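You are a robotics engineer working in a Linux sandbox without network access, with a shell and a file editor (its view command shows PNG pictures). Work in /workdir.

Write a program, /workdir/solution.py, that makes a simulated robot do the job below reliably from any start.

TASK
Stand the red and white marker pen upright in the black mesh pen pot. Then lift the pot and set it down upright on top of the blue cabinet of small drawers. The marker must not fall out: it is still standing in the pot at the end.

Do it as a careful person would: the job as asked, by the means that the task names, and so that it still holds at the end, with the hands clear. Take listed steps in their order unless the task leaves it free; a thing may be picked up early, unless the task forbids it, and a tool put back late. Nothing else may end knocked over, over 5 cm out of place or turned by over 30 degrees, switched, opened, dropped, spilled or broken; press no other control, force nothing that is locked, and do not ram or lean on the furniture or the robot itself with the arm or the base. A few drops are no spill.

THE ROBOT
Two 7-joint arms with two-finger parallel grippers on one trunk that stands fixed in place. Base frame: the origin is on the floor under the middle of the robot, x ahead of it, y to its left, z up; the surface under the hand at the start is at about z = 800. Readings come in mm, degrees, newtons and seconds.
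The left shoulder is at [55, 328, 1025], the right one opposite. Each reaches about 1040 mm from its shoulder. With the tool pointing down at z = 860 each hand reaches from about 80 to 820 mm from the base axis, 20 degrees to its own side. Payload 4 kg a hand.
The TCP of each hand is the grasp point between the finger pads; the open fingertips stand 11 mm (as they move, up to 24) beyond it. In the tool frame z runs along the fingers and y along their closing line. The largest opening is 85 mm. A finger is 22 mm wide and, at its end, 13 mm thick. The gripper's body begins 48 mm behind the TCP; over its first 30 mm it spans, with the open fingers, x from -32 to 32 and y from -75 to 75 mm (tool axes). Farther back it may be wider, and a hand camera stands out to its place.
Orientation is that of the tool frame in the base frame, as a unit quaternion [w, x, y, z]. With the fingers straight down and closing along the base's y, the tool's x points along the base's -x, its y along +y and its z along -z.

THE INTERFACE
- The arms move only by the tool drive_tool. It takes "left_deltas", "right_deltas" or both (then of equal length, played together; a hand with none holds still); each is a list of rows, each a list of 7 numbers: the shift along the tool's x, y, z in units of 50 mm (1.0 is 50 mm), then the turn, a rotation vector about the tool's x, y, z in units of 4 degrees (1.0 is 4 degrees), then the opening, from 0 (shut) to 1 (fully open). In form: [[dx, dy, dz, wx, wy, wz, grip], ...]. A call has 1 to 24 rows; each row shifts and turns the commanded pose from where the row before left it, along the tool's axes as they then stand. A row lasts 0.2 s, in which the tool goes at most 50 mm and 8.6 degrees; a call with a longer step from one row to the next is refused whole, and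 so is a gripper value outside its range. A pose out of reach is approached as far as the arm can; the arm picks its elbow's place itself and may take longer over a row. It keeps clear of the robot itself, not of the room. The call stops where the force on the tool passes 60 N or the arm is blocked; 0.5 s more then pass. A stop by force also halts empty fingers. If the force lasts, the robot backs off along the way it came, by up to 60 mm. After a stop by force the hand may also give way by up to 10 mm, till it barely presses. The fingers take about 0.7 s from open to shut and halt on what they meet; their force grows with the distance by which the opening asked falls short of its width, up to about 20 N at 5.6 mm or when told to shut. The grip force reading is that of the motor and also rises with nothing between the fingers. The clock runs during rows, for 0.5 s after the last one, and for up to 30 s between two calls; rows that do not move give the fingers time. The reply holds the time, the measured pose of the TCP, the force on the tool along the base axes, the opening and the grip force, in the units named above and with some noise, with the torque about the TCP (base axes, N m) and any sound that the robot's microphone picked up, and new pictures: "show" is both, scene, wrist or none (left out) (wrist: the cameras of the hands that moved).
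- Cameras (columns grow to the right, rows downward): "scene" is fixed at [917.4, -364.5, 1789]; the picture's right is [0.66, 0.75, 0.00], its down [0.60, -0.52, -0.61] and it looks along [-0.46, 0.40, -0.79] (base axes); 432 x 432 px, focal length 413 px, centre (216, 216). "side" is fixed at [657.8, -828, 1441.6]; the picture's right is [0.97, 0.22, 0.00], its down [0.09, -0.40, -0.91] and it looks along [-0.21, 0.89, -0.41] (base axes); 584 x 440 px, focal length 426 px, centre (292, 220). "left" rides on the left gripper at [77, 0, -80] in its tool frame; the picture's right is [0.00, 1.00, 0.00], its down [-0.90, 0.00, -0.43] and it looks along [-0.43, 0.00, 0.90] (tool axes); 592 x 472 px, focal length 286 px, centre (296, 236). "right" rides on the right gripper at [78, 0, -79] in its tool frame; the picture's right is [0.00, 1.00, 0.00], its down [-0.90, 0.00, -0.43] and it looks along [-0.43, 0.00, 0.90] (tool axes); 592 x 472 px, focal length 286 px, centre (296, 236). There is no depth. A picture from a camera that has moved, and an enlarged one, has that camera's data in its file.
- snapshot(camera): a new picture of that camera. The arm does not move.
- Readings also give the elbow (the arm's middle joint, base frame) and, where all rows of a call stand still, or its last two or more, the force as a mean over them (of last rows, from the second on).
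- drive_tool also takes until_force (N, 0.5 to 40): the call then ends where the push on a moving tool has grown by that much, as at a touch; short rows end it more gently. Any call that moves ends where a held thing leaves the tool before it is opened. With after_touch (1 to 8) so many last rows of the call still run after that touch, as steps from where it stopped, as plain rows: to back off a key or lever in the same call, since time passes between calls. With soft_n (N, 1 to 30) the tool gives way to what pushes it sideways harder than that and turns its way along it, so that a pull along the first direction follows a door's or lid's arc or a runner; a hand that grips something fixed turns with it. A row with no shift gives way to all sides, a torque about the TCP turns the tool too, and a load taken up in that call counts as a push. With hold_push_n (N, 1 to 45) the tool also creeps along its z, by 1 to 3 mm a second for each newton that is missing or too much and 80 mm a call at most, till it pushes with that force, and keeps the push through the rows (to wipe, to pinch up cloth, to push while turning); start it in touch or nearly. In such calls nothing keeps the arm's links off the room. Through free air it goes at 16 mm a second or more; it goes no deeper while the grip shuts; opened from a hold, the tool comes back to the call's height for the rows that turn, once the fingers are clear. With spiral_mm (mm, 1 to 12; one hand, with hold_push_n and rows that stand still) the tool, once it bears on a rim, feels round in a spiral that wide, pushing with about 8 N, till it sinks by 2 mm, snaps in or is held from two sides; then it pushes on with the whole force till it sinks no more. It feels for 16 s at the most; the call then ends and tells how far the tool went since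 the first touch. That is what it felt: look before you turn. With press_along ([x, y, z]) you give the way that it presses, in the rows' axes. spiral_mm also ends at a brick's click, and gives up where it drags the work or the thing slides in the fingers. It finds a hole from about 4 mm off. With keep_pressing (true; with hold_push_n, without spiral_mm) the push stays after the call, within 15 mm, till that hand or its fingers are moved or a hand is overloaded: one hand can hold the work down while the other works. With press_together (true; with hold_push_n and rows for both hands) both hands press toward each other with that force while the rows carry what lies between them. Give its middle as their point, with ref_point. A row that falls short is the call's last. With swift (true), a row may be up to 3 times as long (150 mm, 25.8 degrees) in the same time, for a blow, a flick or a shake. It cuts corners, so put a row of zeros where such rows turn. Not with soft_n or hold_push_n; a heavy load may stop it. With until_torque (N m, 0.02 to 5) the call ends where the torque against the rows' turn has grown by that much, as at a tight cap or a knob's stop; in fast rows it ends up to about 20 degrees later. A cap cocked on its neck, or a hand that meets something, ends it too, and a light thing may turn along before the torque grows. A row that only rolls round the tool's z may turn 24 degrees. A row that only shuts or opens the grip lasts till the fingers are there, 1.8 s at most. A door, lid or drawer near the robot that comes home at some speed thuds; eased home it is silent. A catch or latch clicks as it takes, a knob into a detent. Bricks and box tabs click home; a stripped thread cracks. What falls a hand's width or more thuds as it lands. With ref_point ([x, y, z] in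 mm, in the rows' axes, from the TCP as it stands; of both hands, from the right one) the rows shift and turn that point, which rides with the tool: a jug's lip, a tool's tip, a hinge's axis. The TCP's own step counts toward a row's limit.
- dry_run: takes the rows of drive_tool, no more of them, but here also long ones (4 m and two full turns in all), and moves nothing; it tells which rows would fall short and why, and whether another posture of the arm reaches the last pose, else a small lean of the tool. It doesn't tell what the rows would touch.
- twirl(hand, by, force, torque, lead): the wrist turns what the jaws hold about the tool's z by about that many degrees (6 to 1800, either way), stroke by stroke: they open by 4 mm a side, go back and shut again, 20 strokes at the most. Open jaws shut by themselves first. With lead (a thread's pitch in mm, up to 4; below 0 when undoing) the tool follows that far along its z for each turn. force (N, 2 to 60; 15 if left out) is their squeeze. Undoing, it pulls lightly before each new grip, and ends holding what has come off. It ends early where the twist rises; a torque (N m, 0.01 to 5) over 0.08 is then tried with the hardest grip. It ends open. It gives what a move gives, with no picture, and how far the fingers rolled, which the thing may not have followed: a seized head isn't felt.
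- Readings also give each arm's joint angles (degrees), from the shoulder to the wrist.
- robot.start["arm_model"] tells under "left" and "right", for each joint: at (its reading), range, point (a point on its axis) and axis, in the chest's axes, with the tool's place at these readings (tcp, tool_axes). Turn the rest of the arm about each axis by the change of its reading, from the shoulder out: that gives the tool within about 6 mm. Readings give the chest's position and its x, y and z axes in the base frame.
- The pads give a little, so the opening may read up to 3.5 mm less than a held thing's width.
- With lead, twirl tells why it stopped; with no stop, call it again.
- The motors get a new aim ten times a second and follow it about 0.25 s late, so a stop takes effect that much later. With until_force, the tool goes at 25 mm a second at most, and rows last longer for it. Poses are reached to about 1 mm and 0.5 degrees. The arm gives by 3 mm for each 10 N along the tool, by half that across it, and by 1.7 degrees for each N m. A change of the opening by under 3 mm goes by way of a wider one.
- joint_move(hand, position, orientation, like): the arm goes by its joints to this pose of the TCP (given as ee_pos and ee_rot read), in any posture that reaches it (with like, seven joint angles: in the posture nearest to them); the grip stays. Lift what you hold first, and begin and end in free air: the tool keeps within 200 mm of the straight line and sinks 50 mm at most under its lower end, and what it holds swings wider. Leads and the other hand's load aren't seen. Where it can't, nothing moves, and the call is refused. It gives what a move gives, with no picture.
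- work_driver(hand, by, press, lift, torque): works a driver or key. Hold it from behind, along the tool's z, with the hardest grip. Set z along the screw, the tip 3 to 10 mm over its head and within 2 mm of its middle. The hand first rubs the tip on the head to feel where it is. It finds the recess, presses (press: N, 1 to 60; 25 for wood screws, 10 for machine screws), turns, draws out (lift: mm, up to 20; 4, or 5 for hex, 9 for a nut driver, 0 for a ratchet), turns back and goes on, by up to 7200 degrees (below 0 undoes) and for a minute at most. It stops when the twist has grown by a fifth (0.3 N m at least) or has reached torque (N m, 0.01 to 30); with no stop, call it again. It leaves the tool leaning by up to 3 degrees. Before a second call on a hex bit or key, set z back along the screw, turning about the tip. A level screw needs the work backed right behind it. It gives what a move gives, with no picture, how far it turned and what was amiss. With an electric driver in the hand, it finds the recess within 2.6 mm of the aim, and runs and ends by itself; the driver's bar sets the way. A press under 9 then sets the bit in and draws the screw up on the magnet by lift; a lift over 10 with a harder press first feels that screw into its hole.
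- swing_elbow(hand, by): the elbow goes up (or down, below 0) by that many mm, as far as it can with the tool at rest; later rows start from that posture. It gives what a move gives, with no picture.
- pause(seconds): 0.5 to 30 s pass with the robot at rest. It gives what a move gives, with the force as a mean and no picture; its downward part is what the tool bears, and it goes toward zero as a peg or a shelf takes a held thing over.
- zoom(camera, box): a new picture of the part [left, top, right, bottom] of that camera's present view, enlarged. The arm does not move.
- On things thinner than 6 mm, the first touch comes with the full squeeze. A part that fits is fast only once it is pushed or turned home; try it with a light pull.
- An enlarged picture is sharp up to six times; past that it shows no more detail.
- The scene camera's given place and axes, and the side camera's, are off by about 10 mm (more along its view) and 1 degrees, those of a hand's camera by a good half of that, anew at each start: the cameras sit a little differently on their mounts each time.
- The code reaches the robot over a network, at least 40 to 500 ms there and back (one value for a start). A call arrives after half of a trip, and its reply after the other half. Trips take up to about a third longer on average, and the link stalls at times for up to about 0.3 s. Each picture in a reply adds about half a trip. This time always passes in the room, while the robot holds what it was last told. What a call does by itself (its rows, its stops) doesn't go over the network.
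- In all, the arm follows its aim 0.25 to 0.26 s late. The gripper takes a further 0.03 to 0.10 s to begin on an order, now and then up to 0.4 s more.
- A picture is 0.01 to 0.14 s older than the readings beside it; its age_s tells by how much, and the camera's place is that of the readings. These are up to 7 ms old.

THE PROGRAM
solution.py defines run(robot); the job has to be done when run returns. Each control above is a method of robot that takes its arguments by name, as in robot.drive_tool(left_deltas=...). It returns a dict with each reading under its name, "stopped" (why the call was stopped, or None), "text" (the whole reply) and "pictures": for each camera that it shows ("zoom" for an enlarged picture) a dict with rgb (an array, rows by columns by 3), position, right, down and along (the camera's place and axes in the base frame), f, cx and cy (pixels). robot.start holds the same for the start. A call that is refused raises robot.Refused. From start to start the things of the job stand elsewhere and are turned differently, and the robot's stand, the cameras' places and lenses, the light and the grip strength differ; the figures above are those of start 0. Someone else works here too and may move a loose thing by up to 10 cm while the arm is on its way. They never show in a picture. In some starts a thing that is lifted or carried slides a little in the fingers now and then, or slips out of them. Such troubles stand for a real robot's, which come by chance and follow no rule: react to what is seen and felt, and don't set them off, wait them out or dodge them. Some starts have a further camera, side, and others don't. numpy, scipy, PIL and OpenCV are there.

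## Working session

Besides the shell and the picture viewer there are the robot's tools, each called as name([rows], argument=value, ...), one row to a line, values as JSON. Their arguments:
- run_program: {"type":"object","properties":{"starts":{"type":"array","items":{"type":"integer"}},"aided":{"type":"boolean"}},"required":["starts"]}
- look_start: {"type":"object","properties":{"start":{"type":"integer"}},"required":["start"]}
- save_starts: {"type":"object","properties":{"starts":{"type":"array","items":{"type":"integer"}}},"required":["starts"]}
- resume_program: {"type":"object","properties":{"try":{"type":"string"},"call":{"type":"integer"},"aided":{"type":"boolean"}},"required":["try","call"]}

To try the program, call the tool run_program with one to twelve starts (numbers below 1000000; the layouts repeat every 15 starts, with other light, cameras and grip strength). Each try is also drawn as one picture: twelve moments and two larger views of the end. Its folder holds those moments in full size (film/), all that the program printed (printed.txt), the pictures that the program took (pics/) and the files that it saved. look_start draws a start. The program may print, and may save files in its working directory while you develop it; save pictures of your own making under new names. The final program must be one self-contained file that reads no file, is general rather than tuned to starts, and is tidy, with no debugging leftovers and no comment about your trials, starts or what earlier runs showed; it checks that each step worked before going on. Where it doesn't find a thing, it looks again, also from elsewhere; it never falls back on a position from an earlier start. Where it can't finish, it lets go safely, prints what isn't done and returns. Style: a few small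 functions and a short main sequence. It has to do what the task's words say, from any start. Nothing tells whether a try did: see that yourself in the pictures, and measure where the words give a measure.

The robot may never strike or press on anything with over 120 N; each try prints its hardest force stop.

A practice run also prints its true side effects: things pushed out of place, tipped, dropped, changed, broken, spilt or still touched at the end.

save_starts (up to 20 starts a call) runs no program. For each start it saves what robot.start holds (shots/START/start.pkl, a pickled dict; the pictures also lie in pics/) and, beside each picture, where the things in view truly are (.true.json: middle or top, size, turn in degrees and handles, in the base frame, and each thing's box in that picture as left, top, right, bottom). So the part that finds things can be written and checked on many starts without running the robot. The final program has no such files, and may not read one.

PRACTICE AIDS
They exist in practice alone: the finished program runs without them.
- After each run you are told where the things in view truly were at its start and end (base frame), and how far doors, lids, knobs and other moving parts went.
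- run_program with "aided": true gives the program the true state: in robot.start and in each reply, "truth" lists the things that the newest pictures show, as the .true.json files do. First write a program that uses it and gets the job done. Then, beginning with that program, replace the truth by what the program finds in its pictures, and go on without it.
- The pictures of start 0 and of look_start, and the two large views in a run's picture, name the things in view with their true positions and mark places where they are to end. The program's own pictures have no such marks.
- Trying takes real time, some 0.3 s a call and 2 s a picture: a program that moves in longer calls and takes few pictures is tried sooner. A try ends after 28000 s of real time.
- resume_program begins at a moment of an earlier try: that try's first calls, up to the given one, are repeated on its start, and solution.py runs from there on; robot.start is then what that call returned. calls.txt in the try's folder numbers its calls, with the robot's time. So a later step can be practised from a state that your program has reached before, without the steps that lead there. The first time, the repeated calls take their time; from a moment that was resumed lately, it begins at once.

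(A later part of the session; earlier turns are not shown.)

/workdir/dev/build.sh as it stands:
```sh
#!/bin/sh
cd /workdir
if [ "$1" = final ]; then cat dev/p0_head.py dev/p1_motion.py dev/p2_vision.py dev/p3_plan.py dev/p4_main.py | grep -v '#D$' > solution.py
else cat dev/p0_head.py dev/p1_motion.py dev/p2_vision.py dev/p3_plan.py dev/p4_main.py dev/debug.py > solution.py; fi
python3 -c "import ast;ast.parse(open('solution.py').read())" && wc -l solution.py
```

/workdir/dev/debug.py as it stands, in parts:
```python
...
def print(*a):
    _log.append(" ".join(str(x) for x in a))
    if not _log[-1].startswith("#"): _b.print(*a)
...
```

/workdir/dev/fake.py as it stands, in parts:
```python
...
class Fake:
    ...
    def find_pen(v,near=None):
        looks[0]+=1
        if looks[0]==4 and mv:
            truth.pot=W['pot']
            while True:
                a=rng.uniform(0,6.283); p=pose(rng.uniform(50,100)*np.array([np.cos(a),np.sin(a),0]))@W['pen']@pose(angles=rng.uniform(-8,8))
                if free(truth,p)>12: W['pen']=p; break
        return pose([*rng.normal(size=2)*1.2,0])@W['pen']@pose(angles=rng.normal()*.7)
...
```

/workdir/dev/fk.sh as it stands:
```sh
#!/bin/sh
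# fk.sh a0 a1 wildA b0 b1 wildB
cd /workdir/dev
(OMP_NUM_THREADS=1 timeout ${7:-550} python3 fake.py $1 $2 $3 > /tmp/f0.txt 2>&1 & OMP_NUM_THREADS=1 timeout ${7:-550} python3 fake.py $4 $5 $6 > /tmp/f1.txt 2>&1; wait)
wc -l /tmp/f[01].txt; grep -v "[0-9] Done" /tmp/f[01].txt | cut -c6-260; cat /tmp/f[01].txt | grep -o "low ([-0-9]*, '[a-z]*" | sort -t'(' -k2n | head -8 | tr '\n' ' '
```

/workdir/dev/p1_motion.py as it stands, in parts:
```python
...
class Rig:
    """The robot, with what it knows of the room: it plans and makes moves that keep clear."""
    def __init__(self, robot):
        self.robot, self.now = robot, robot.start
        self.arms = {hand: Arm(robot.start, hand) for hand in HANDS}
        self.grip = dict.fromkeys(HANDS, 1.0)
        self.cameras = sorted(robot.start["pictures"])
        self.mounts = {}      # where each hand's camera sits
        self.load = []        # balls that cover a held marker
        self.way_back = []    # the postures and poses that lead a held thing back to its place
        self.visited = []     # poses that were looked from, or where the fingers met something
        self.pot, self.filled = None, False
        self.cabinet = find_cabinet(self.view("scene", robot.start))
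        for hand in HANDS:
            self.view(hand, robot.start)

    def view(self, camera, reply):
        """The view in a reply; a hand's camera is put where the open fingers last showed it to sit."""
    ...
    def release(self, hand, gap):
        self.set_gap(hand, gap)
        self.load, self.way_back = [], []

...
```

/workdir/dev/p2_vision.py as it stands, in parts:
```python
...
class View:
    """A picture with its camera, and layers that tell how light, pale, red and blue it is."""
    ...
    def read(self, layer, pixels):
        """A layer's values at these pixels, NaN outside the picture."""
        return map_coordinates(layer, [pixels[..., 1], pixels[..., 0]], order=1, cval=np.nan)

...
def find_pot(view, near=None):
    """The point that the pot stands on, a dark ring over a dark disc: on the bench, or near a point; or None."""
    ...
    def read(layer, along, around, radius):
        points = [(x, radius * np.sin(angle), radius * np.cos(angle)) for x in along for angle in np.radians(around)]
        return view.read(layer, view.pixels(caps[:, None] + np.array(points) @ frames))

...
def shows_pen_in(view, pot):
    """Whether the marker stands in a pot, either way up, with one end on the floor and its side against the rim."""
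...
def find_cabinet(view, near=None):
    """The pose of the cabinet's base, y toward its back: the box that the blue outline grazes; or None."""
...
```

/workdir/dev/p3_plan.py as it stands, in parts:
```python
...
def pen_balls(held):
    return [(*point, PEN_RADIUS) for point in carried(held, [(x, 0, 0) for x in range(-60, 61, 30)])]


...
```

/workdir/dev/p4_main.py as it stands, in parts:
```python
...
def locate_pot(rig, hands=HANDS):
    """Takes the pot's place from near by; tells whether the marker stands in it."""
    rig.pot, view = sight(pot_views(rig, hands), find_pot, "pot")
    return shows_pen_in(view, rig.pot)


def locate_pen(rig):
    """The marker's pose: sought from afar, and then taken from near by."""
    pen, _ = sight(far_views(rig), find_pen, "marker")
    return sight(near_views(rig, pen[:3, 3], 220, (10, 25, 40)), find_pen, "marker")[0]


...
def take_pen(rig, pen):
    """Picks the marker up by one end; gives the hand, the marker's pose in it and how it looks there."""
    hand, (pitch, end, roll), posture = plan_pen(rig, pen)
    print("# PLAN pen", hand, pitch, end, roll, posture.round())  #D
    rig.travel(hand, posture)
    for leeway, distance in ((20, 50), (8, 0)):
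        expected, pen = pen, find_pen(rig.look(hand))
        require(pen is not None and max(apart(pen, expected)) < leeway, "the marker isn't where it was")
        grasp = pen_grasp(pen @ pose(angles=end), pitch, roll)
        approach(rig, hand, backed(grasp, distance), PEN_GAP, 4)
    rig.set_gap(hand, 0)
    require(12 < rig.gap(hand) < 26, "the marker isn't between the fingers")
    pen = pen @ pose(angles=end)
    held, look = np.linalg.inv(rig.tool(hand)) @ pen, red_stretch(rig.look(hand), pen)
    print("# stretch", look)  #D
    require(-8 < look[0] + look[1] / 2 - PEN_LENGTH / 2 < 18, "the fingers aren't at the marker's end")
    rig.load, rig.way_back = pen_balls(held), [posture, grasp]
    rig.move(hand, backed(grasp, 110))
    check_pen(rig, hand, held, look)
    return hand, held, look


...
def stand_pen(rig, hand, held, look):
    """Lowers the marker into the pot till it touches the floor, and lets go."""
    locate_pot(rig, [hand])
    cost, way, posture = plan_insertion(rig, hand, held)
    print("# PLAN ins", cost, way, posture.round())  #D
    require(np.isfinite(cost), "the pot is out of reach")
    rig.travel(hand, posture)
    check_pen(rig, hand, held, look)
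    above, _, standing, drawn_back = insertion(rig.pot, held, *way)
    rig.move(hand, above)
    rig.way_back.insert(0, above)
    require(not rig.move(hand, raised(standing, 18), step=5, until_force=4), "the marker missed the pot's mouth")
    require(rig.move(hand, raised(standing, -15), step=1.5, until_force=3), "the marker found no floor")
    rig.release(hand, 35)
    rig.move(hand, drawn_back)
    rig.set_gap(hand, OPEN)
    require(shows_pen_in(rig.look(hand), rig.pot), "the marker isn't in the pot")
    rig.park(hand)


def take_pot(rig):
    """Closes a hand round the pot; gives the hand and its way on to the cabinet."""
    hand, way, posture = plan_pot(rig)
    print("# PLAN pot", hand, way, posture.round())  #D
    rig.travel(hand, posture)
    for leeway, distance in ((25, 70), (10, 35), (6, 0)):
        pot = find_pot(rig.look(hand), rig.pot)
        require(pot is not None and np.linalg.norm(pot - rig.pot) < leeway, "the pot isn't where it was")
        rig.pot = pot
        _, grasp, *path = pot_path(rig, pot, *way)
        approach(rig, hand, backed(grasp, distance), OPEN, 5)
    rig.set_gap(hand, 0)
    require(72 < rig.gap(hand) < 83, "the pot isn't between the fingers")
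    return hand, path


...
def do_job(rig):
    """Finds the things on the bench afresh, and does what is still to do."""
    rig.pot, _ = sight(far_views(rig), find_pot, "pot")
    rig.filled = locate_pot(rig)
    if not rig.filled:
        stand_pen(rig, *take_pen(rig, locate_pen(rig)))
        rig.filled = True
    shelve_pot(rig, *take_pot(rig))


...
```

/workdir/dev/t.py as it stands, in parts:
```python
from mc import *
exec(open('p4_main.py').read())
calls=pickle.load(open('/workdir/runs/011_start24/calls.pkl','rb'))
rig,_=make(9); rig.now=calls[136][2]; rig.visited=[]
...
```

run_program(starts=[103,104,105,106,107,108,109,110,111,112,113,114], aided=false)

```text
start 103: the program ran to its end; ended at 189 s after 97 calls; force stops 0; side effects: none; picture: runs/014_start103/film.png
truly, at the start (base frame, mm): marker pen middle [741.0, -211.0, 809.0], turned -131.0 degrees; pen pot middle [751.0, 122.0, 849.0], turned 147.0 degrees; small parts cabinet top top [783.0, 288.0, 1100.0], turned -45.0 degrees; coin cell middle [658.0, 352.0, 1032.0], turned 45.0 degrees; top left small parts cabinet drawer middle [677.0, 388.0, 1048.0], slid to 0.0 (shut 0.0, open 125.0); second left small parts cabinet drawer middle [677.0, 388.0, 975.0], slid to 0.0 (shut 0.0, open 125.0); top second small parts cabinet drawer middle [746.0, 319.0, 1048.0], slid to 0.0 (shut 0.0, open 125.0); third left small parts cabinet drawer middle [677.0, 388.0, 902.0], slid to 0.0 (shut 0.0, open 125.0); second second small parts cabinet drawer middle [746.0, 319.0, 975.0], slid to 0.0 (shut 0.0, open 125.0); bottom left small parts cabinet drawer middle [677.0, 388.0, 829.0], slid to 0.0 (shut 0.0, open 125.0); third second small parts cabinet drawer middle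 [746.0, 319.0, 902.0], slid to 0.0 (shut 0.0, open 125.0)
truly, at the end (base frame, mm): marker pen middle [799.0, 303.0, 1171.0], turned 44.0 degrees; pen pot middle [783.0, 290.0, 1149.0], turned 147.0 degrees; small parts cabinet top top [783.0, 288.0, 1100.0], turned -45.0 degrees; coin cell middle [658.0, 352.0, 1032.0], turned 45.0 degrees; top left small parts cabinet drawer middle [677.0, 388.0, 1048.0], slid to 0.0 (shut 0.0, open 125.0); coin cell middle [727.0, 284.0, 1032.0], turned 145.0 degrees; second left small parts cabinet drawer middle [677.0, 388.0, 975.0], slid to 0.0 (shut 0.0, open 125.0); top second small parts cabinet drawer middle [746.0, 319.0, 1048.0], slid to 0.0 (shut 0.0, open 125.0); second second small parts cabinet drawer middle [746.0, 319.0, 975.0], slid to 0.0 (shut 0.0, open 125.0); third left small parts cabinet drawer middle [677.0, 388.0, 902.0], slid to 0.0 (shut 0.0, open 125.0); top third small parts cabinet drawer middle [814.0, 251.0, 1048.0], slid to 0.0 (shut 0.0, open 125.0); third second small parts cabinet drawer middle [746.0, 319.0, 902.0], slid to 0.0 (shut 0.0, open 125.0)
truly, parts that move: top left small parts cabinet drawer slides from 0 (shut) to 125 (open) mm: 0 at the start, 0 to 0 on the way, 0 at the end; second left small parts cabinet drawer slides from 0 (shut) to 125 (open) mm: 0 at the start, 0 to 0 on the way, 0 at the end; top second small parts cabinet drawer slides from 0 (shut) to 125 (open) mm: 0 at the start, 0 to 0 on the way, 0 at the end; third left small parts cabinet drawer slides from 0 (shut) to 125 (open) mm: 0 at the start, 0 to 0 on the way, 0 at the end; second second small parts cabinet drawer slides from 0 (shut) to 125 (open) mm: 0 at the start, 0 to 0 on the way, 0 at the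 end; bottom left small parts cabinet drawer slides from 0 (shut) to 125 (open) mm: 0 at the start, 0 to 0 on the way, 0 at the end; third second small parts cabinet drawer slides from 0 (shut) to 125 (open) mm: 0 at the start, 0 to 0 on the way, 0 at the end; top third small parts cabinet drawer slides from 0 (shut) to 125 (open) mm: 0 at the start, 0 to 0 on the way, 0 at the end
Done: the pot stands on the cabinet with the marker in it.

start 104: the program ran to its end; ended at 243 s after 101 calls; force stops 0; side effects: none; picture: runs/014_start104/film.png
truly, at the start (base frame, mm): marker pen middle [676.0, 21.0, 809.0], turned -19.0 degrees; pen pot middle [737.0, -132.0, 849.0], turned -80.0 degrees; small parts cabinet top top [783.0, 288.0, 1100.0], turned -45.0 degrees; coin cell middle [658.0, 352.0, 1032.0], turned 45.0 degrees; top left small parts cabinet drawer middle [677.0, 388.0, 1048.0], slid to 0.0 (shut 0.0, open 125.0); second left small parts cabinet drawer middle [677.0, 388.0, 975.0], slid to 0.0 (shut 0.0, open 125.0); top second small parts cabinet drawer middle [746.0, 319.0, 1048.0], slid to 0.0 (shut 0.0, open 125.0); third left small parts cabinet drawer middle [677.0, 388.0, 902.0], slid to 0.0 (shut 0.0, open 125.0); second second small parts cabinet drawer middle [746.0, 319.0, 975.0], slid to 0.0 (shut 0.0, open 125.0); bottom left small parts cabinet drawer middle [677.0, 388.0, 829.0], slid to 0.0 (shut 0.0, open 125.0); third second small parts cabinet drawer middle [746.0, 319.0, 902.0], slid to 0.0 (shut 0.0, open 125.0)
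truly, at the end (base frame, mm): marker pen middle [796.0, 280.0, 1171.0], turned -17.0 degrees; pen pot middle [777.0, 289.0, 1149.0], turned -80.0 degrees; small parts cabinet top top [783.0, 288.0, 1100.0], turned -45.0 degrees; top left small parts cabinet drawer middle [677.0, 388.0, 1048.0], slid to 0.0 (shut 0.0, open 125.0); second left small parts cabinet drawer middle [677.0, 388.0, 975.0], slid to 0.0 (shut 0.0, open 125.0); top second small parts cabinet drawer middle [746.0, 319.0, 1048.0], slid to 0.0 (shut 0.0, open 125.0); second second small parts cabinet drawer middle [746.0, 319.0, 975.0], slid to 0.0 (shut 0.0, open 125.0); third left small parts cabinet drawer middle [677.0, 388.0, 902.0], slid to 0.0 (shut 0.0, open 125.0); top third small parts cabinet drawer middle [814.0, 251.0, 1048.0], slid to 0.0 (shut 0.0, open 125.0); third second small parts cabinet drawer middle [746.0, 319.0, 902.0], slid to 0.0 (shut 0.0, open 125.0)
truly, parts that move: top left small parts cabinet drawer slides from 0 (shut) to 125 (open) mm: 0 at the start, 0 to 0 on the way, 0 at the end; second left small parts cabinet drawer slides from 0 (shut) to 125 (open) mm: 0 at the start, 0 to 0 on the way, 0 at the end; top second small parts cabinet drawer slides from 0 (shut) to 125 (open) mm: 0 at the start, 0 to 0 on the way, 0 at the end; third left small parts cabinet drawer slides from 0 (shut) to 125 (open) mm: 0 at the start, 0 to 0 on the way, 0 at the end; second second small parts cabinet drawer slides from 0 (shut) to 125 (open) mm: 0 at the start, 0 to 0 on the way, 0 at the end; bottom left small parts cabinet drawer slides from 0 (shut) to 125 (open) mm: 0 at the start, 0 to 0 on the way, 0 at the end; third second small parts cabinet drawer slides from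 0 (shut) to 125 (open) mm: 0 at the start, 0 to 0 on the way, 0 at the end; top third small parts cabinet drawer slides from 0 (shut) to 125 (open) mm: 0 at the start, 0 to 0 on the way, 0 at the end
Done: the pot stands on the cabinet with the marker in it.

start 105: the program ran to its end; ended at 203 s after 100 calls; force stops 0; side effects: none; picture: runs/014_start105/film.png
truly, at the start (base frame, mm): marker pen middle [353.0, -218.0, 809.0], turned 159.0 degrees; pen pot middle [617.0, 53.0, 849.0], turned -99.0 degrees; small parts cabinet top top [783.0, 76.0, 1100.0], turned -45.0 degrees; top left small parts cabinet drawer middle [677.0, 176.0, 1048.0], slid to 0.0 (shut 0.0, open 125.0); second left small parts cabinet drawer middle [677.0, 176.0, 975.0], slid to 0.0 (shut 0.0, open 125.0); third left small parts cabinet drawer middle [677.0, 176.0, 902.0], slid to 0.0 (shut 0.0, open 125.0); nail brush middle [654.0, -374.0, 817.0], turned -25.0 degrees; top second small parts cabinet drawer middle [746.0, 107.0, 1048.0], slid to 0.0 (shut 0.0, open 125.0)
truly, at the end (base frame, mm): marker pen middle [790.0, 86.0, 1171.0], turned 57.0 degrees; pen pot middle [779.0, 69.0, 1149.0], turned -90.0 degrees; small parts cabinet top top [783.0, 76.0, 1100.0], turned -45.0 degrees; coin cell middle [663.0, 178.0, 1032.0], turned 95.0 degrees; top left small parts cabinet drawer middle [677.0, 176.0, 1048.0], slid to 0.0 (shut 0.0, open 125.0); coin cell middle [658.0, 140.0, 1032.0], turned 45.0 degrees; second left small parts cabinet drawer middle [677.0, 176.0, 975.0], slid to 0.0 (shut 0.0, open 125.0); coin cell middle [731.0, 110.0, 1032.0], turned -165.0 degrees; top second small parts cabinet drawer middle [746.0, 107.0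, 1048.0], slid to 0.0 (shut 0.0, open 125.0); third left small parts cabinet drawer middle [677.0, 176.0, 902.0], slid to 0.0 (shut 0.0, open 125.0); coin cell middle [727.0, 71.0, 1032.0], turned 145.0 degrees; second second small parts cabinet drawer middle [746.0, 107.0, 975.0], slid to 0.0 (shut 0.0, open 125.0)
truly, parts that move: top left small parts cabinet drawer slides from 0 (shut) to 125 (open) mm: 0 at the start, 0 to 0 on the way, 0 at the end; second left small parts cabinet drawer slides from 0 (shut) to 125 (open) mm: 0 at the start, 0 to 0 on the way, 0 at the end; third left small parts cabinet drawer slides from 0 (shut) to 125 (open) mm: 0 at the start, 0 to 0 on the way, 0 at the end; top second small parts cabinet drawer slides from 0 (shut) to 125 (open) mm: 0 at the start, 0 to 0 on the way, 0 at the end; second second small parts cabinet drawer slides from 0 (shut) to 125 (open) mm: 0 at the start, 0 to 0 on the way, 0 at the end; top third small parts cabinet drawer slides from 0 (shut) to 125 (open) mm: 0 at the start, 0 to 0 on the way, 0 at the end; top right small parts cabinet drawer slides from 0 (shut) to 125 (open) mm: 0 at the start, 0 to 0 on the way, 0 at the end; second third small parts cabinet drawer slides from 0 (shut) to 125 (open) mm: 0 at the start, 0 to 0 on the way, 0 at the end
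Done: the pot stands on the cabinet with the marker in it.

start 106: the program ran to its end; ended at 191 s after 94 calls; force stops 0; side effects: none; picture: runs/014_start106/film.png
truly, at the start (base frame, mm): marker pen middle [639.0, -98.0, 809.0], turned 116.0 degrees; pen pot middle [451.0, 147.0, 849.0], turned -139.0 degrees; small parts cabinet top top [819.0, 324.0, 1100.0], turned -45.0 degrees
truly, at the end (base frame, mm): marker pen middle [799.0, 315.0, 1171.0], turned -155.0 degrees; pen pot middle [817.0, 323.0, 1149.0], turned -50.0 degrees; small parts cabinet top top [819.0, 324.0, 1100.0], turned -45.0 degrees; top left small parts cabinet drawer middle [712.0, 423.0, 1048.0], slid to 0.0 (shut 0.0, open 125.0); second left small parts cabinet drawer middle [712.0, 423.0, 975.0], slid to 0.0 (shut 0.0, open 125.0); top second small parts cabinet drawer middle [781.0, 355.0, 1048.0], slid to 0.0 (shut 0.0, open 125.0); second second small parts cabinet drawer middle [781.0, 355.0, 975.0], slid to 0.0 (shut 0.0, open 125.0); third left small parts cabinet drawer middle [712.0, 423.0, 902.0], slid to 0.0 (shut 0.0, open 125.0)
truly, parts that move: top left small parts cabinet drawer slides from 0 (shut) to 125 (open) mm: 0 at the start, 0 to 0 on the way, 0 at the end; second left small parts cabinet drawer slides from 0 (shut) to 125 (open) mm: 0 at the start, 0 to 0 on the way, 0 at the end; top second small parts cabinet drawer slides from 0 (shut) to 125 (open) mm: 0 at the start, 0 to 0 on the way, 0 at the end; second second small parts cabinet drawer slides from 0 (shut) to 125 (open) mm: 0 at the start, 0 to 0 on the way, 0 at the end; third left small parts cabinet drawer slides from 0 (shut) to 125 (open) mm: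 0 at the start, 0 to 0 on the way, 0 at the end; top third small parts cabinet drawer slides from 0 (shut) to 125 (open) mm: 0 at the start, 0 to 0 on the way, 0 at the end; top right small parts cabinet drawer slides from 0 (shut) to 125 (open) mm: 0 at the start, 0 to 0 on the way, 0 at the end; second third small parts cabinet drawer slides from 0 (shut) to 125 (open) mm: 0 at the start, 0 to 0 on the way, 0 at the end
Done: the pot stands on the cabinet with the marker in it.

start 107: the program ran to its end; ended at 229 s after 103 calls; force stops 0; side effects: none; picture: runs/014_start107/film.png
truly, at the start (base frame, mm): marker pen middle [610.0, -196.0, 809.0], turned 133.0 degrees; pen pot middle [579.0, -45.0, 849.0], turned 132.0 degrees; small parts cabinet top top [819.0, 253.0, 1100.0], turned -45.0 degrees; top left small parts cabinet drawer middle [712.0, 352.0, 1048.0], slid to 0.0 (shut 0.0, open 125.0); second left small parts cabinet drawer middle [712.0, 352.0, 975.0], slid to 0.0 (shut 0.0, open 125.0); third left small parts cabinet drawer middle [712.0, 352.0, 902.0], slid to 0.0 (shut 0.0, open 125.0); top second small parts cabinet drawer middle [781.0, 284.0, 1048.0], slid to 0.0 (shut 0.0, open 125.0); second second small parts cabinet drawer middle [781.0, 284.0, 975.0], slid to 0.0 (shut 0.0, open 125.0)
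truly, at the end (base frame, mm): marker pen middle [833.0, 249.0, 1171.0], turned -20.0 degrees; pen pot middle [813.0, 254.0, 1149.0], turned 137.0 degrees; small parts cabinet top top [819.0, 253.0, 1100.0], turned -45.0 degrees; top left small parts cabinet drawer middle [712.0, 352.0, 1048.0], slid to 0.0 (shut 0.0, open 125.0); second left small parts cabinet drawer middle [712.0, 352.0, 975.0], slid to 0.0 (shut 0.0, open 125.0); top second small parts cabinet drawer middle [781.0, 284.0, 1048.0], slid to 0.0 (shut 0.0, open 125.0); third left small parts cabinet drawer middle [712.0, 352.0, 902.0], slid to 0.0 (shut 0.0, open 125.0); second second small parts cabinet drawer middle [781.0, 284.0, 975.0], slid to 0.0 (shut 0.0, open 125.0)
truly, parts that move: top left small parts cabinet drawer slides from 0 (shut) to 125 (open) mm: 0 at the start, 0 to 0 on the way, 0 at the end; second left small parts cabinet drawer slides from 0 (shut) to 125 (open) mm: 0 at the start, 0 to 0 on the way, 0 at the end; third left small parts cabinet drawer slides from 0 (shut) to 125 (open) mm: 0 at the start, 0 to 0 on the way, 0 at the end; top second small parts cabinet drawer slides from 0 (shut) to 125 (open) mm: 0 at the start, 0 to 0 on the way, 0 at the end; second second small parts cabinet drawer slides from 0 (shut) to 125 (open) mm: 0 at the start, 0 to 0 on the way, 0 at the end; top third small parts cabinet drawer slides from 0 (shut) to 125 (open) mm: 0 at the start, 0 to 0 on the way, 0 at the end; top right small parts cabinet drawer slides from 0 (shut) to 125 (open) mm: 0 at the start, 0 to 0 on the way, 0 at the end; second third small parts cabinet drawer slides from 0 (shut) to 125 (open) mm: 0 at the start, 0 to 0 on the way, 0 at the end
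Done: the pot stands on the cabinet with the marker in it.

start 108: the program ran to its end; ended at 264 s after 128 calls; force stops 0; side effects: none; picture: runs/014_start108/film.png
truly, at the start (base frame, mm): marker pen middle [636.0, -241.0, 809.0], turned 142.0 degrees; pen pot middle [669.0, -71.0, 849.0], turned 12.0 degrees; small parts cabinet top top [819.0, 324.0, 1100.0], turned -45.0 degrees; top left small parts cabinet drawer middle [712.0, 423.0, 1048.0], slid to 0.0 (shut 0.0, open 125.0); second left small parts cabinet drawer middle [712.0, 423.0, 975.0], slid to 0.0 (shut 0.0, open 125.0); coin cell middle [762.0, 319.0, 1032.0], turned 145.0 degrees; top second small parts cabinet drawer middle [781.0, 354.0, 1048.0], slid to 0.0 (shut 0.0, open 125.0); third left small parts cabinet drawer middle [712.0, 423.0, 902.0], slid to 0.0 (shut 0.0, open 125.0); second second small parts cabinet drawer middle [781.0, 354.0, 975.0], slid to 0.0 (shut 0.0, open 125.0)
truly, at the end (base frame, mm): marker pen middle [824.0, 340.0, 1171.0], turned 85.0 degrees; pen pot middle [818.0, 320.0, 1149.0], turned 12.0 degrees; small parts cabinet top top [819.0, 324.0, 1100.0], turned -45.0 degrees; top left small parts cabinet drawer middle [712.0, 423.0, 1048.0], slid to 0.0 (shut 0.0, open 125.0); second left small parts cabinet drawer middle [712.0, 423.0, 975.0], slid to 0.0 (shut 0.0, open 125.0); top second small parts cabinet drawer middle [781.0, 354.0, 1048.0], slid to 0.0 (shut 0.0, open 125.0); second second small parts cabinet drawer middle [781.0, 354.0, 975.0], slid to 0.0 (shut 0.0, open 125.0); third left small parts cabinet drawer middle [712.0, 423.0, 902.0], slid to 0.0 (shut 0.0, open 125.0); top third small parts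 cabinet drawer middle [850.0, 286.0, 1048.0], slid to 0.0 (shut 0.0, open 125.0)
truly, parts that move: top left small parts cabinet drawer slides from 0 (shut) to 125 (open) mm: 0 at the start, 0 to 0 on the way, 0 at the end; second left small parts cabinet drawer slides from 0 (shut) to 125 (open) mm: 0 at the start, 0 to 0 on the way, 0 at the end; top second small parts cabinet drawer slides from 0 (shut) to 125 (open) mm: 0 at the start, 0 to 0 on the way, 0 at the end; third left small parts cabinet drawer slides from 0 (shut) to 125 (open) mm: 0 at the start, 0 to 0 on the way, 0 at the end; second second small parts cabinet drawer slides from 0 (shut) to 125 (open) mm: 0 at the start, 0 to 0 on the way, 0 at the end; top third small parts cabinet drawer slides from 0 (shut) to 125 (open) mm: 0 at the start, 0 to 0 on the way, 0 at the end; top right small parts cabinet drawer slides from 0 (shut) to 125 (open) mm: 0 at the start, 0 to 0 on the way, 0 at the end; second third small parts cabinet drawer slides from 0 (shut) to 125 (open) mm: 0 at the start, 0 to 0 on the way, 0 at the end
Stopped short: the marker isn't where it was.
Done: the pot stands on the cabinet with the marker in it.

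start 109: the program ran to its end; ended at 217 s after 101 calls; force stops 0; side effects: none; picture: runs/014_start109/film.png
truly, at the start (base frame, mm): marker pen middle [549.0, -90.0, 809.0], turned 164.0 degrees; pen pot middle [543.0, 204.0, 849.0], turned -36.0 degrees; small parts cabinet top top [819.0, 324.0, 1100.0], turned -45.0 degrees; nail brush middle [720.0, -157.0, 817.0], turned -25.0 degrees; coin cell middle [694.0, 387.0, 1032.0], turned 45.0 degrees
truly, at the end (base frame, mm): marker pen middle [824.0, 330.0, 1171.0], turned 32.0 degrees; pen pot middle [808.0, 320.0, 1149.0], turned -51.0 degrees; small parts cabinet top top [819.0, 324.0, 1100.0], turned -45.0 degrees; top left small parts cabinet drawer middle [712.0, 423.0, 1048.0], slid to 0.0 (shut 0.0, open 125.0); second left small parts cabinet drawer middle [712.0, 423.0, 975.0], slid to 0.0 (shut 0.0, open 125.0); top second small parts cabinet drawer middle [781.0, 355.0, 1048.0], slid to 0.0 (shut 0.0, open 125.0); second second small parts cabinet drawer middle [781.0, 355.0, 975.0], slid to 0.0 (shut 0.0, open 125.0); third left small parts cabinet drawer middle [712.0, 423.0, 902.0], slid to 0.0 (shut 0.0, open 125.0); top third small parts cabinet drawer middle [850.0, 286.0, 1048.0], slid to 0.0 (shut 0.0, open 125.0)
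truly, parts that move: top left small parts cabinet drawer slides from 0 (shut) to 125 (open) mm: 0 at the start, 0 to 0 on the way, 0 at the end; second left small parts cabinet drawer slides from 0 (shut) to 125 (open) mm: 0 at the start, 0 to 0 on the way, 0 at the end; top second small parts cabinet drawer slides from 0 (shut) to 125 (open) mm: 0 at the start, 0 to 0 on the way, 0 at the end; second second small parts cabinet drawer slides from 0 (shut) to 125 (open) mm: 0 at the start, 0 to 0 on the way, 0 at the end; third left small parts cabinet drawer slides from 0 (shut) to 125 (open) mm: 0 at the start, 0 to 0 on the way, 0 at the end; top third small parts cabinet drawer slides from 0 (shut) to 125 (open) mm: 0 at the start, 0 to 0 on the way, 0 at the end; top right small parts cabinet drawer slides from 0 (shut) to 125 (open) mm: 0 at the start, 0 to 0 on the way, 0 at the end; second third small parts cabinet drawer slides from 0 (shut) to 125 (open) mm: 0 at the start, 0 to 0 on the way, 0 at the end
Done: the pot stands on the cabinet with the marker in it.

start 110: the program ran to its end; ended at 600 s after 339 calls; force stops 0; side effects: none; picture: runs/014_start110/film.png
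truly, at the start (base frame, mm): marker pen middle [757.0, -165.0, 809.0], turned 37.0 degrees; pen pot middle [650.0, -62.0, 849.0], turned -37.0 degrees; small parts cabinet top top [854.0, 147.0, 1100.0], turned -45.0 degrees; top left small parts cabinet drawer middle [748.0, 246.0, 1048.0], slid to 0.0 (shut 0.0, open 125.0); second left small parts cabinet drawer middle [748.0, 246.0, 975.0], slid to 0.0 (shut 0.0, open 125.0); third left small parts cabinet drawer middle [748.0, 246.0, 902.0], slid to 0.0 (shut 0.0, open 125.0)
truly, at the end (base frame, mm): marker pen middle [695.0, -157.0, 810.0], turned 47.0 degrees; pen pot middle [847.0, 143.0, 1149.0], turned -33.0 degrees; small parts cabinet top top [854.0, 147.0, 1100.0], turned -45.0 degrees; top left small parts cabinet drawer middle [748.0, 246.0, 1048.0], slid to 0.0 (shut 0.0, open 125.0); second left small parts cabinet drawer middle [748.0, 246.0, 975.0], slid to 0.0 (shut 0.0, open 125.0); top second small parts cabinet drawer middle [816.0, 178.0, 1048.0], slid to 0.0 (shut 0.0, open 125.0); third left small parts cabinet drawer middle [748.0, 246.0, 902.0], slid to 0.0 (shut 0.0, open 125.0)
truly, parts that move: top left small parts cabinet drawer slides from 0 (shut) to 125 (open) mm: 0 at the start, 0 to 0 on the way, 0 at the end; second left small parts cabinet drawer slides from 0 (shut) to 125 (open) mm: 0 at the start, 0 to 0 on the way, 0 at the end; third left small parts cabinet drawer slides from 0 (shut) to 125 (open) mm: 0 at the start, 0 to 0 on the way, 0 at the end; top second small parts cabinet drawer slides from 0 (shut) to 125 (open) mm: 0 at the start, 0 to 0 on the way, 0 at the end; top third small parts cabinet drawer slides from 0 (shut) to 125 (open) mm: 0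 at the start, 0 to 0 on the way, 0 at the end; top right small parts cabinet drawer slides from 0 (shut) to 125 (open) mm: 0 at the start, 0 to 0 on the way, 0 at the end; second second small parts cabinet drawer slides from 0 (shut) to 125 (open) mm: 0 at the start, 0 to 0 on the way, 0 at the end; second third small parts cabinet drawer slides from 0 (shut) to 125 (open) mm: 0 at the start, 0 to 0 on the way, 0 at the end
Stopped short: the marker isn't between the fingers.
Stopped short: the pot with the marker on the cabinet isn't to be seen.
Stopped short: the pot isn't to be seen.
Stopped short: the pot isn't to be seen.
Stopped short: the pot isn't to be seen.
Stopped short: the pot isn't to be seen.
Stopped short: the pot isn't to be seen.
Not done: the pot with the marker in it isn't seen on the cabinet.

start 111: the program ran to its end; ended at 299 s after 129 calls; force stops 0; side effects: none; picture: runs/014_start111/film.png
truly, at the start (base frame, mm): marker pen middle [387.0, -23.0, 809.0], turned -12.0 degrees; pen pot middle [482.0, 208.0, 849.0], turned -158.0 degrees; small parts cabinet top top [783.0, 288.0, 1100.0], turned -45.0 degrees; coin cell middle [658.0, 352.0, 1032.0], turned 45.0 degrees; top left small parts cabinet drawer middle [677.0, 388.0, 1048.0], slid to 0.0 (shut 0.0, open 125.0); coin cell middle [727.0, 284.0, 1032.0], turned 145.0 degrees
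truly, at the end (base frame, mm): marker pen middle [784.0, 304.0, 1171.0], turned 62.0 degrees; pen pot middle [776.0, 286.0, 1149.0], turned -173.0 degrees; small parts cabinet top top [783.0, 288.0, 1100.0], turned -45.0 degrees; top left small parts cabinet drawer middle [677.0, 388.0, 1048.0], slid to 0.0 (shut 0.0, open 125.0); second left small parts cabinet drawer middle [677.0, 388.0, 975.0], slid to 0.0 (shut 0.0, open 125.0); top second small parts cabinet drawer middle [746.0, 319.0, 1048.0], slid to 0.0 (shut 0.0, open 125.0); second second small parts cabinet drawer middle [746.0, 319.0, 975.0], slid to 0.0 (shut 0.0, open 125.0); third left small parts cabinet drawer middle [677.0, 388.0, 902.0], slid to 0.0 (shut 0.0, open 125.0); top third small parts cabinet drawer middle [814.0, 251.0, 1048.0], slid to 0.0 (shut 0.0, open 125.0); third second small parts cabinet drawer middle [746.0, 319.0, 902.0], slid to 0.0 (shut 0.0, open 125.0)
truly, parts that move: top left small parts cabinet drawer slides from 0 (shut) to 125 (open) mm: 0 at the start, 0 to 0 on the way, 0 at the end; second left small parts cabinet drawer slides from 0 (shut) to 125 (open) mm: 0 at the start, 0 to 0 on the way, 0 at the end; top second small parts cabinet drawer slides from 0 (shut) to 125 (open) mm: 0 at the start, 0 to 0 on the way, 0 at the end; second second small parts cabinet drawer slides from 0 (shut) to 125 (open) mm: 0 at the start, 0 to 0 on the way, 0 at the end; third left small parts cabinet drawer slides from 0 (shut) to 125 (open) mm: 0 at the start, 0 to 0 on the way, 0 at the end; top third small parts cabinet drawer slides from 0 (shut) to 125 (open) mm: 0 at the start, 0 to 0 on the way, 0 at the end; third second small parts cabinet drawer slides from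 0 (shut) to 125 (open) mm: 0 at the start, 0 to 0 on the way, 0 at the end; top right small parts cabinet drawer slides from 0 (shut) to 125 (open) mm: 0 at the start, 0 to 0 on the way, 0 at the end
Stopped short: the marker isn't where it was.
Done: the pot stands on the cabinet with the marker in it.

start 112: the program ran to its end; ended at 204 s after 100 calls; force stops 0; side effects: none; picture: runs/014_start112/film.png
truly, at the start (base frame, mm): marker pen middle [701.0, 19.0, 809.0], turned 96.0 degrees; pen pot middle [561.0, 132.0, 849.0], turned 6.0 degrees; small parts cabinet top top [783.0, 288.0, 1100.0], turned -45.0 degrees; coin cell middle [658.0, 352.0, 1032.0], turned 45.0 degrees; top left small parts cabinet drawer middle [677.0, 388.0, 1048.0], slid to 0.0 (shut 0.0, open 125.0)
truly, at the end (base frame, mm): marker pen middle [793.0, 296.0, 1171.0], turned 35.0 degrees; pen pot middle [776.0, 286.0, 1149.0], turned 5.0 degrees; small parts cabinet top top [783.0, 288.0, 1100.0], turned -45.0 degrees; top left small parts cabinet drawer middle [677.0, 388.0, 1048.0], slid to 0.0 (shut 0.0, open 125.0); second left small parts cabinet drawer middle [677.0, 388.0, 975.0], slid to 0.0 (shut 0.0, open 125.0); top second small parts cabinet drawer middle [746.0, 319.0, 1048.0], slid to 0.0 (shut 0.0, open 125.0); second second small parts cabinet drawer middle [746.0, 319.0, 975.0], slid to 0.0 (shut 0.0, open 125.0); third left small parts cabinet drawer middle [677.0, 388.0, 902.0], slid to 0.0 (shut 0.0, open 125.0); top third small parts cabinet drawer middle [814.0, 251.0, 1048.0], slid to 0.0 (shut 0.0, open 125.0); third second small parts cabinet drawer middle [746.0, 319.0, 902.0], slid to 0.0 (shut 0.0, open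 125.0)
truly, parts that move: top left small parts cabinet drawer slides from 0 (shut) to 125 (open) mm: 0 at the start, 0 to 0 on the way, 0 at the end; second left small parts cabinet drawer slides from 0 (shut) to 125 (open) mm: 0 at the start, 0 to 0 on the way, 0 at the end; top second small parts cabinet drawer slides from 0 (shut) to 125 (open) mm: 0 at the start, 0 to 0 on the way, 0 at the end; second second small parts cabinet drawer slides from 0 (shut) to 125 (open) mm: 0 at the start, 0 to 0 on the way, 0 at the end; third left small parts cabinet drawer slides from 0 (shut) to 125 (open) mm: 0 at the start, 0 to 0 on the way, 0 at the end; top third small parts cabinet drawer slides from 0 (shut) to 125 (open) mm: 0 at the start, 0 to 0 on the way, 0 at the end; third second small parts cabinet drawer slides from 0 (shut) to 125 (open) mm: 0 at the start, 0 to 0 on the way, 0 at the end; top right small parts cabinet drawer slides from 0 (shut) to 125 (open) mm: 0 at the start, 0 to 0 on the way, 0 at the end
Done: the pot stands on the cabinet with the marker in it.

start 113: the program ran to its end; ended at 200 s after 99 calls; force stops 0; side effects: none; picture: runs/014_start113/film.png
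truly, at the start (base frame, mm): marker pen middle [451.0, -54.0, 809.0], turned 128.0 degrees; pen pot middle [721.0, 66.0, 849.0], turned -169.0 degrees; small parts cabinet top top [819.0, 324.0, 1100.0], turned -45.0 degrees
truly, at the end (base frame, mm): marker pen middle [834.0, 310.0, 1171.0], turned -10.0 degrees; pen pot middle [816.0, 318.0, 1149.0], turned -165.0 degrees; small parts cabinet top top [819.0, 324.0, 1100.0], turned -45.0 degrees; top left small parts cabinet drawer middle [712.0, 423.0, 1048.0], slid to 0.0 (shut 0.0, open 125.0); second left small parts cabinet drawer middle [712.0, 423.0, 975.0], slid to 0.0 (shut 0.0, open 125.0); top second small parts cabinet drawer middle [781.0, 355.0, 1048.0], slid to 0.0 (shut 0.0, open 125.0); second second small parts cabinet drawer middle [781.0, 355.0, 975.0], slid to 0.0 (shut 0.0, open 125.0); third left small parts cabinet drawer middle [712.0, 423.0, 902.0], slid to 0.0 (shut 0.0, open 125.0); top third small parts cabinet drawer middle [850.0, 286.0, 1048.0], slid to 0.0 (shut 0.0, open 125.0)
truly, parts that move: top left small parts cabinet drawer slides from 0 (shut) to 125 (open) mm: 0 at the start, 0 to 0 on the way, 0 at the end; second left small parts cabinet drawer slides from 0 (shut) to 125 (open) mm: 0 at the start, 0 to 0 on the way, 0 at the end; top second small parts cabinet drawer slides from 0 (shut) to 125 (open) mm: 0 at the start, 0 to 0 on the way, 0 at the end; second second small parts cabinet drawer slides from 0 (shut) to 125 (open) mm: 0 at the start, 0 to 0 on the way, 0 at the end; third left small parts cabinet drawer slides from 0 (shut) to 125 (open) mm: 0 at the start, 0 to 0 on the way, 0 at the end; top third small parts cabinet drawer slides from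 0 (shut) to 125 (open) mm: 0 at the start, 0 to 0 on the way, 0 at the end; top right small parts cabinet drawer slides from 0 (shut) to 125 (open) mm: 0 at the start, 0 to 0 on the way, 0 at the end; second third small parts cabinet drawer slides from 0 (shut) to 125 (open) mm: 0 at the start, 0 to 0 on the way, 0 at the end
Done: the pot stands on the cabinet with the marker in it.

start 114: the program ran to its end; ended at 213 s after 99 calls; force stops 0; side effects: none; picture: runs/014_start114/film.png
truly, at the start (base frame, mm): marker pen middle [725.0, -226.0, 809.0], turned -142.0 degrees; pen pot middle [655.0, 117.0, 849.0], turned 17.0 degrees; small parts cabinet top top [783.0, 288.0, 1100.0], turned -45.0 degrees; coin cell middle [658.0, 352.0, 1032.0], turned 45.0 degrees; top left small parts cabinet drawer middle [677.0, 388.0, 1048.0], slid to 0.0 (shut 0.0, open 125.0); second left small parts cabinet drawer middle [677.0, 388.0, 975.0], slid to 0.0 (shut 0.0, open 125.0); top second small parts cabinet drawer middle [746.0, 319.0, 1048.0], slid to 0.0 (shut 0.0, open 125.0); third left small parts cabinet drawer middle [677.0, 388.0, 902.0], slid to 0.0 (shut 0.0, open 125.0); second second small parts cabinet drawer middle [746.0, 319.0, 975.0], slid to 0.0 (shut 0.0, open 125.0); bottom left small parts cabinet drawer middle [677.0, 388.0, 829.0], slid to 0.0 (shut 0.0, open 125.0); third second small parts cabinet drawer middle [746.0, 319.0, 902.0], slid to 0.0 (shut 0.0, open 125.0); nail brush middle [688.0, -373.0, 817.0], turned -25.0 degrees
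truly, at the end (base frame, mm): marker pen middle [798.0, 288.0, 1171.0], turned -9.0 degrees; pen pot middle [778.0, 290.0, 1149.0], turned 16.0 degrees; small parts cabinet top top [783.0, 288.0, 1100.0], turned -45.0 degrees; coin cell middle [658.0, 352.0, 1032.0], turned 45.0 degrees; top left small parts cabinet drawer middle [677.0, 388.0, 1048.0], slid to 0.0 (shut 0.0, open 125.0); coin cell middle [727.0, 284.0, 1032.0], turned 145.0 degrees; second left small parts cabinet drawer middle [677.0, 388.0, 975.0], slid to 0.0 (shut 0.0, open 125.0); top second small parts cabinet drawer middle [746.0, 319.0, 1048.0], slid to 0.0 (shut 0.0, open 125.0); second second small parts cabinet drawer middle [746.0, 319.0, 975.0], slid to 0.0 (shut 0.0, open 125.0); third left small parts cabinet drawer middle [677.0, 388.0, 902.0], slid to 0.0 (shut 0.0, open 125.0); top third small parts cabinet drawer middle [814.0, 251.0, 1048.0], slid to 0.0 (shut 0.0, open 125.0); third second small parts cabinet drawer middle [746.0, 319.0, 902.0], slid to 0.0 (shut 0.0, open 125.0)
truly, parts that move: top left small parts cabinet drawer slides from 0 (shut) to 125 (open) mm: 0 at the start, 0 to 0 on the way, 0 at the end; second left small parts cabinet drawer slides from 0 (shut) to 125 (open) mm: 0 at the start, 0 to 0 on the way, 0 at the end; top second small parts cabinet drawer slides from 0 (shut) to 125 (open) mm: 0 at the start, 0 to 0 on the way, 0 at the end; third left small parts cabinet drawer slides from 0 (shut) to 125 (open) mm: 0 at the start, 0 to 0 on the way, 0 at the end; second second small parts cabinet drawer slides from 0 (shut) to 125 (open) mm: 0 at the start, 0 to 0 on the way, 0 at the end; bottom left small parts cabinet drawer slides from 0 (shut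) to 125 (open) mm: 0 at the start, 0 to 0 on the way, 0 at the end; third second small parts cabinet drawer slides from 0 (shut) to 125 (open) mm: 0 at the start, 0 to 0 on the way, 0 at the end; top third small parts cabinet drawer slides from 0 (shut) to 125 (open) mm: 0 at the start, 0 to 0 on the way, 0 at the end
Done: the pot stands on the cabinet with the marker in it.
```

```bash
cd /workdir; ls runs/014_start110 runs/014_start110/pics | head -50 | tr '\n' ' '; grep -n "snapshot" runs/014_start110/calls.txt | head -20 | cut -c1-100
```

```text
runs/014_start110: calls.txt film film.png pics printed.txt solution.py  runs/014_start110/pics: 000_left.json 000_left.png 000_right.json 000_right.png 000_scene.json 000_scene.png 000_side.json 000_side.png 026_right.json 026_right.png 038_left.json 038_left.png 043_left.json 043_left.png 048_right.json 048_right.png 053_right.json 053_right.png 062_right.json 062_right.png 065_right.json 065_right.png 081_scene.json 081_scene.png 086_left.json 086_left.png 095_left.json 095_left.png 098_left.json 098_left.png 100_left.json 100_left.png 114_left.json 114_left.png 122_left.json 122_left.png 130_right.json 130_right.png 138_right.json 138_right.png 149_side.json 20:20 39.5 s snapshot
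30:30 50.4 s snapshot
34:34 57.3 s snapshot
38:38 64.5 s snapshot
42:42 70.2 s snapshot
49:49 83.6 s snapshot
51:51 88.6 s snapshot
64:64 109.7 s snapshot
68:68 119.5 s snapshot
75:75 142.4 s snapshot
77:77 146.1 s snapshot
79:79 149.1 s snapshot
90:90 177.9 s snapshot
97:97 190.9 s snapshot
104:104 202.6 s snapshot
111:111 215.1 s snapshot
121:121 226.9 s snapshot
122:122 229.0 s snapshot
123:123 231.1 s snapshot
124:124 233.1 s snapshot
```

View /workdir/runs/014_start110/film.png

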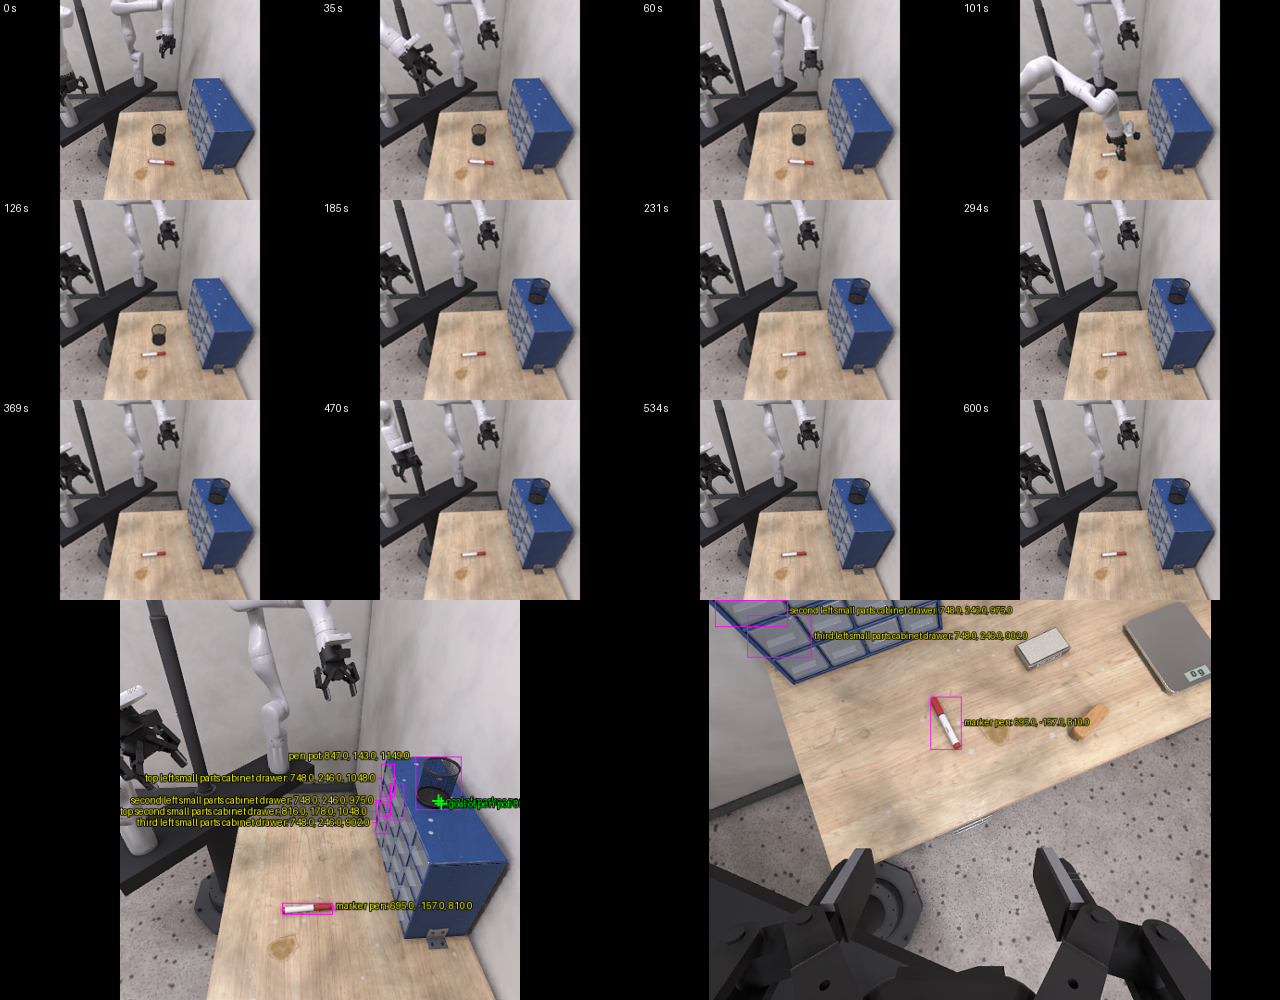

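```bash
cd /workdir; cat > dev/lp.py <<'EOF'
import json,numpy as np,cv2
for f in ('p0_head','p1_motion','p2_vision','p3_plan','p4_main'): exec(compile(open(f'/workdir/dev/{f}.py').read(),f,'exec'))
def load(p):
    d=json.load(open(p+'.json')); d['rgb']=cv2.imread(p+'.png')[...,::-1]; return d
EOF
head -c 600 runs/014_start110/pics/086_left.json; echo; cd dev; python3 - <<'EOF'
from lp import *
v=View(load('/workdir/runs/014_start110/pics/086_left'))
p=find_pot(v); shows_pen_in(v,p); find_pen(v)
EOF
```

```text
{"position": [474.8, -9.0, 1103.0], "right": [-0.3397, -0.9405, 0.0022], "down": [-0.8871, 0.3197, -0.3331], "along": [0.3125, -0.1152, -0.9429], "f": 286.0, "cx": 296.0, "cy": 236.0, "age_s": 0.047}
# pot [659.6 -54.4 800. ] 0.81
# pen in pot 0.2
# pen [ 703.6 -152.4  809. ] 47 0.67
```

View /workdir/runs/014_start110/pics/086_left.png

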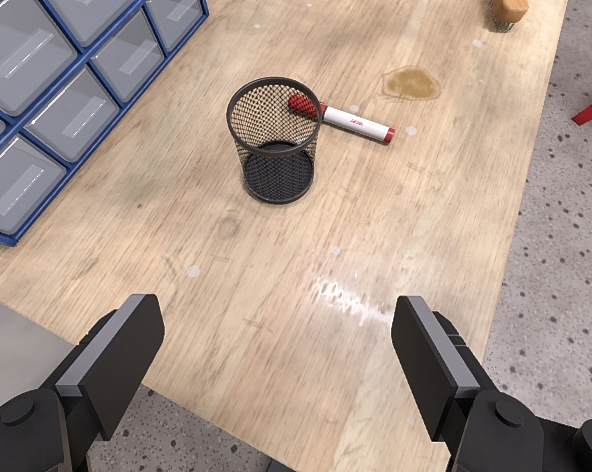

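```bash
cd /workdir/dev; python3 - <<'EOF'
def sub(f,a,b):
    s=open(f).read(); assert s.count(a)==1,(f,a); open(f,'w').write(s.replace(a,b))
sub('p1_motion.py','''        self.pot, self.filled = None, False
        self.cabinet = find_cabinet(self.view("scene", robot.start))
''','''        self.filled = False   # whether the marker was last let go of in the pot
        self.pot, self.cabinet = None, find_cabinet(self.view("scene", robot.start))
''')
sub('p4_main.py','''    rig.filled = locate_pot(rig)
    if not rig.filled:
        stand_pen(rig, *take_pen(rig, locate_pen(rig)))
        rig.filled = True
''','''    if not (locate_pot(rig) and rig.filled):
        stand_pen(rig, *take_pen(rig, locate_pen(rig)))
''')
sub('p4_main.py','''"""Takes the pot's place from near by; tells whether the marker stands in it."""''','''"""Takes the pot's place from near by; tells whether the marker seems to stand in it."""''')
sub('p4_main.py','''    rig.load, rig.way_back = pen_balls(held), [posture, grasp]
''','''    rig.load, rig.way_back, rig.filled = pen_balls(held), [posture, grasp], False
''')
sub('p4_main.py','''    rig.release(hand, 35)
''','''    rig.release(hand, 35)
    rig.filled = True
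''')
EOF
cat > inpot.py <<'EOF'
"""standing and lying scores in the side views at the pot's pick-up and after the insertion"""
from lp import *
import pickle,glob,re,io,contextlib,sys
rows=[]
for f in sorted(glob.glob('/workdir/runs/01[23]*/calls.pkl')):
    calls=pickle.load(open(f,'rb')); log=open(f.replace('calls.pkl','log.txt')).read().split('\n')
    class R: start=calls[0][2]
    with contextlib.redirect_stdout(io.StringIO()): rig=Rig(R)
    k=max(i for i,l in enumerate(log) if 'PLAN pot' in l)
    snaps=[int(l.split()[1]) for l in log[k:] if 'snapshot' in l][:3]
    out=[]
    for i in snaps:
        rig.now=calls[i-1][2]; h=calls[i][1]['camera']
        with contextlib.redirect_stdout(io.StringIO()) as o:
            v=rig.view(h,calls[i][2]); pl=[l for l in log[[j for j,l in enumerate(log) if l.startswith(f'# {i} ')][0]:] if l.startswith('# pot')][0]
            pot=np.array(re.findall(r'-?[\d.]+',pl)[:3],float); shows_pen_in(v,pot)
        out.append(o.getvalue().split()[-1])
    print(f.split('/')[3],*out,flush=True)
EOF
python3 inpot.py; cd ..; grep -h "pen in pot" runs/01[0-3]*/log.txt | awk '{print $5}' | sort -n | awk '$1>0.03' | head -30 | tr '\n' ' '
```

```text
012_start32 0.95 0.93 0.9
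012_start33 0.72 0.78 0.73
012_start34 0.96 0.96 0.94
012_start35 0.88 0.91 0.84
012_start36 0.98 0.98 0.98
012_start37 0.91 0.92 0.62
012_start38 0.93 0.95 0.87
012_start39 0.97 0.99 0.94
012_start40 0.75 0.78 0.85
012_start41 0.97 0.99 0.88
012_start42 0.68 0.64 0.5
012_start45 0.96 0.95 0.86
013_start2 0.81 0.82 0.97
013_start30 0.33 0.29 0.26
0.07 0.07 0.07 0.08 0.08 0.31 0.32 0.33 0.36 0.46 0.66 0.67 0.68 0.68 0.68 0.69 0.69 0.7 0.7 0.7 0.71 0.71 0.72 0.73 0.78 0.79 0.79 0.8 0.83 0.84 
```

```bash
cd /workdir; dev/build.sh final; md5sum solution.py; (cd dev; sh fk.sh 500 505 0 600 605 1 | cut -c1-200)
```

```text
816 solution.py
63e7f5500db5a189f22b058d9116c5f3  solution.py
   5 /tmp/f0.txt
   5 /tmp/f1.txt
  10 total
low (12, 'joint low (19, 'joint low (21, 'joint low (22, 'joint low (23, 'joint low (26, 'joint low (28, 'joint low (30, 'line 
```

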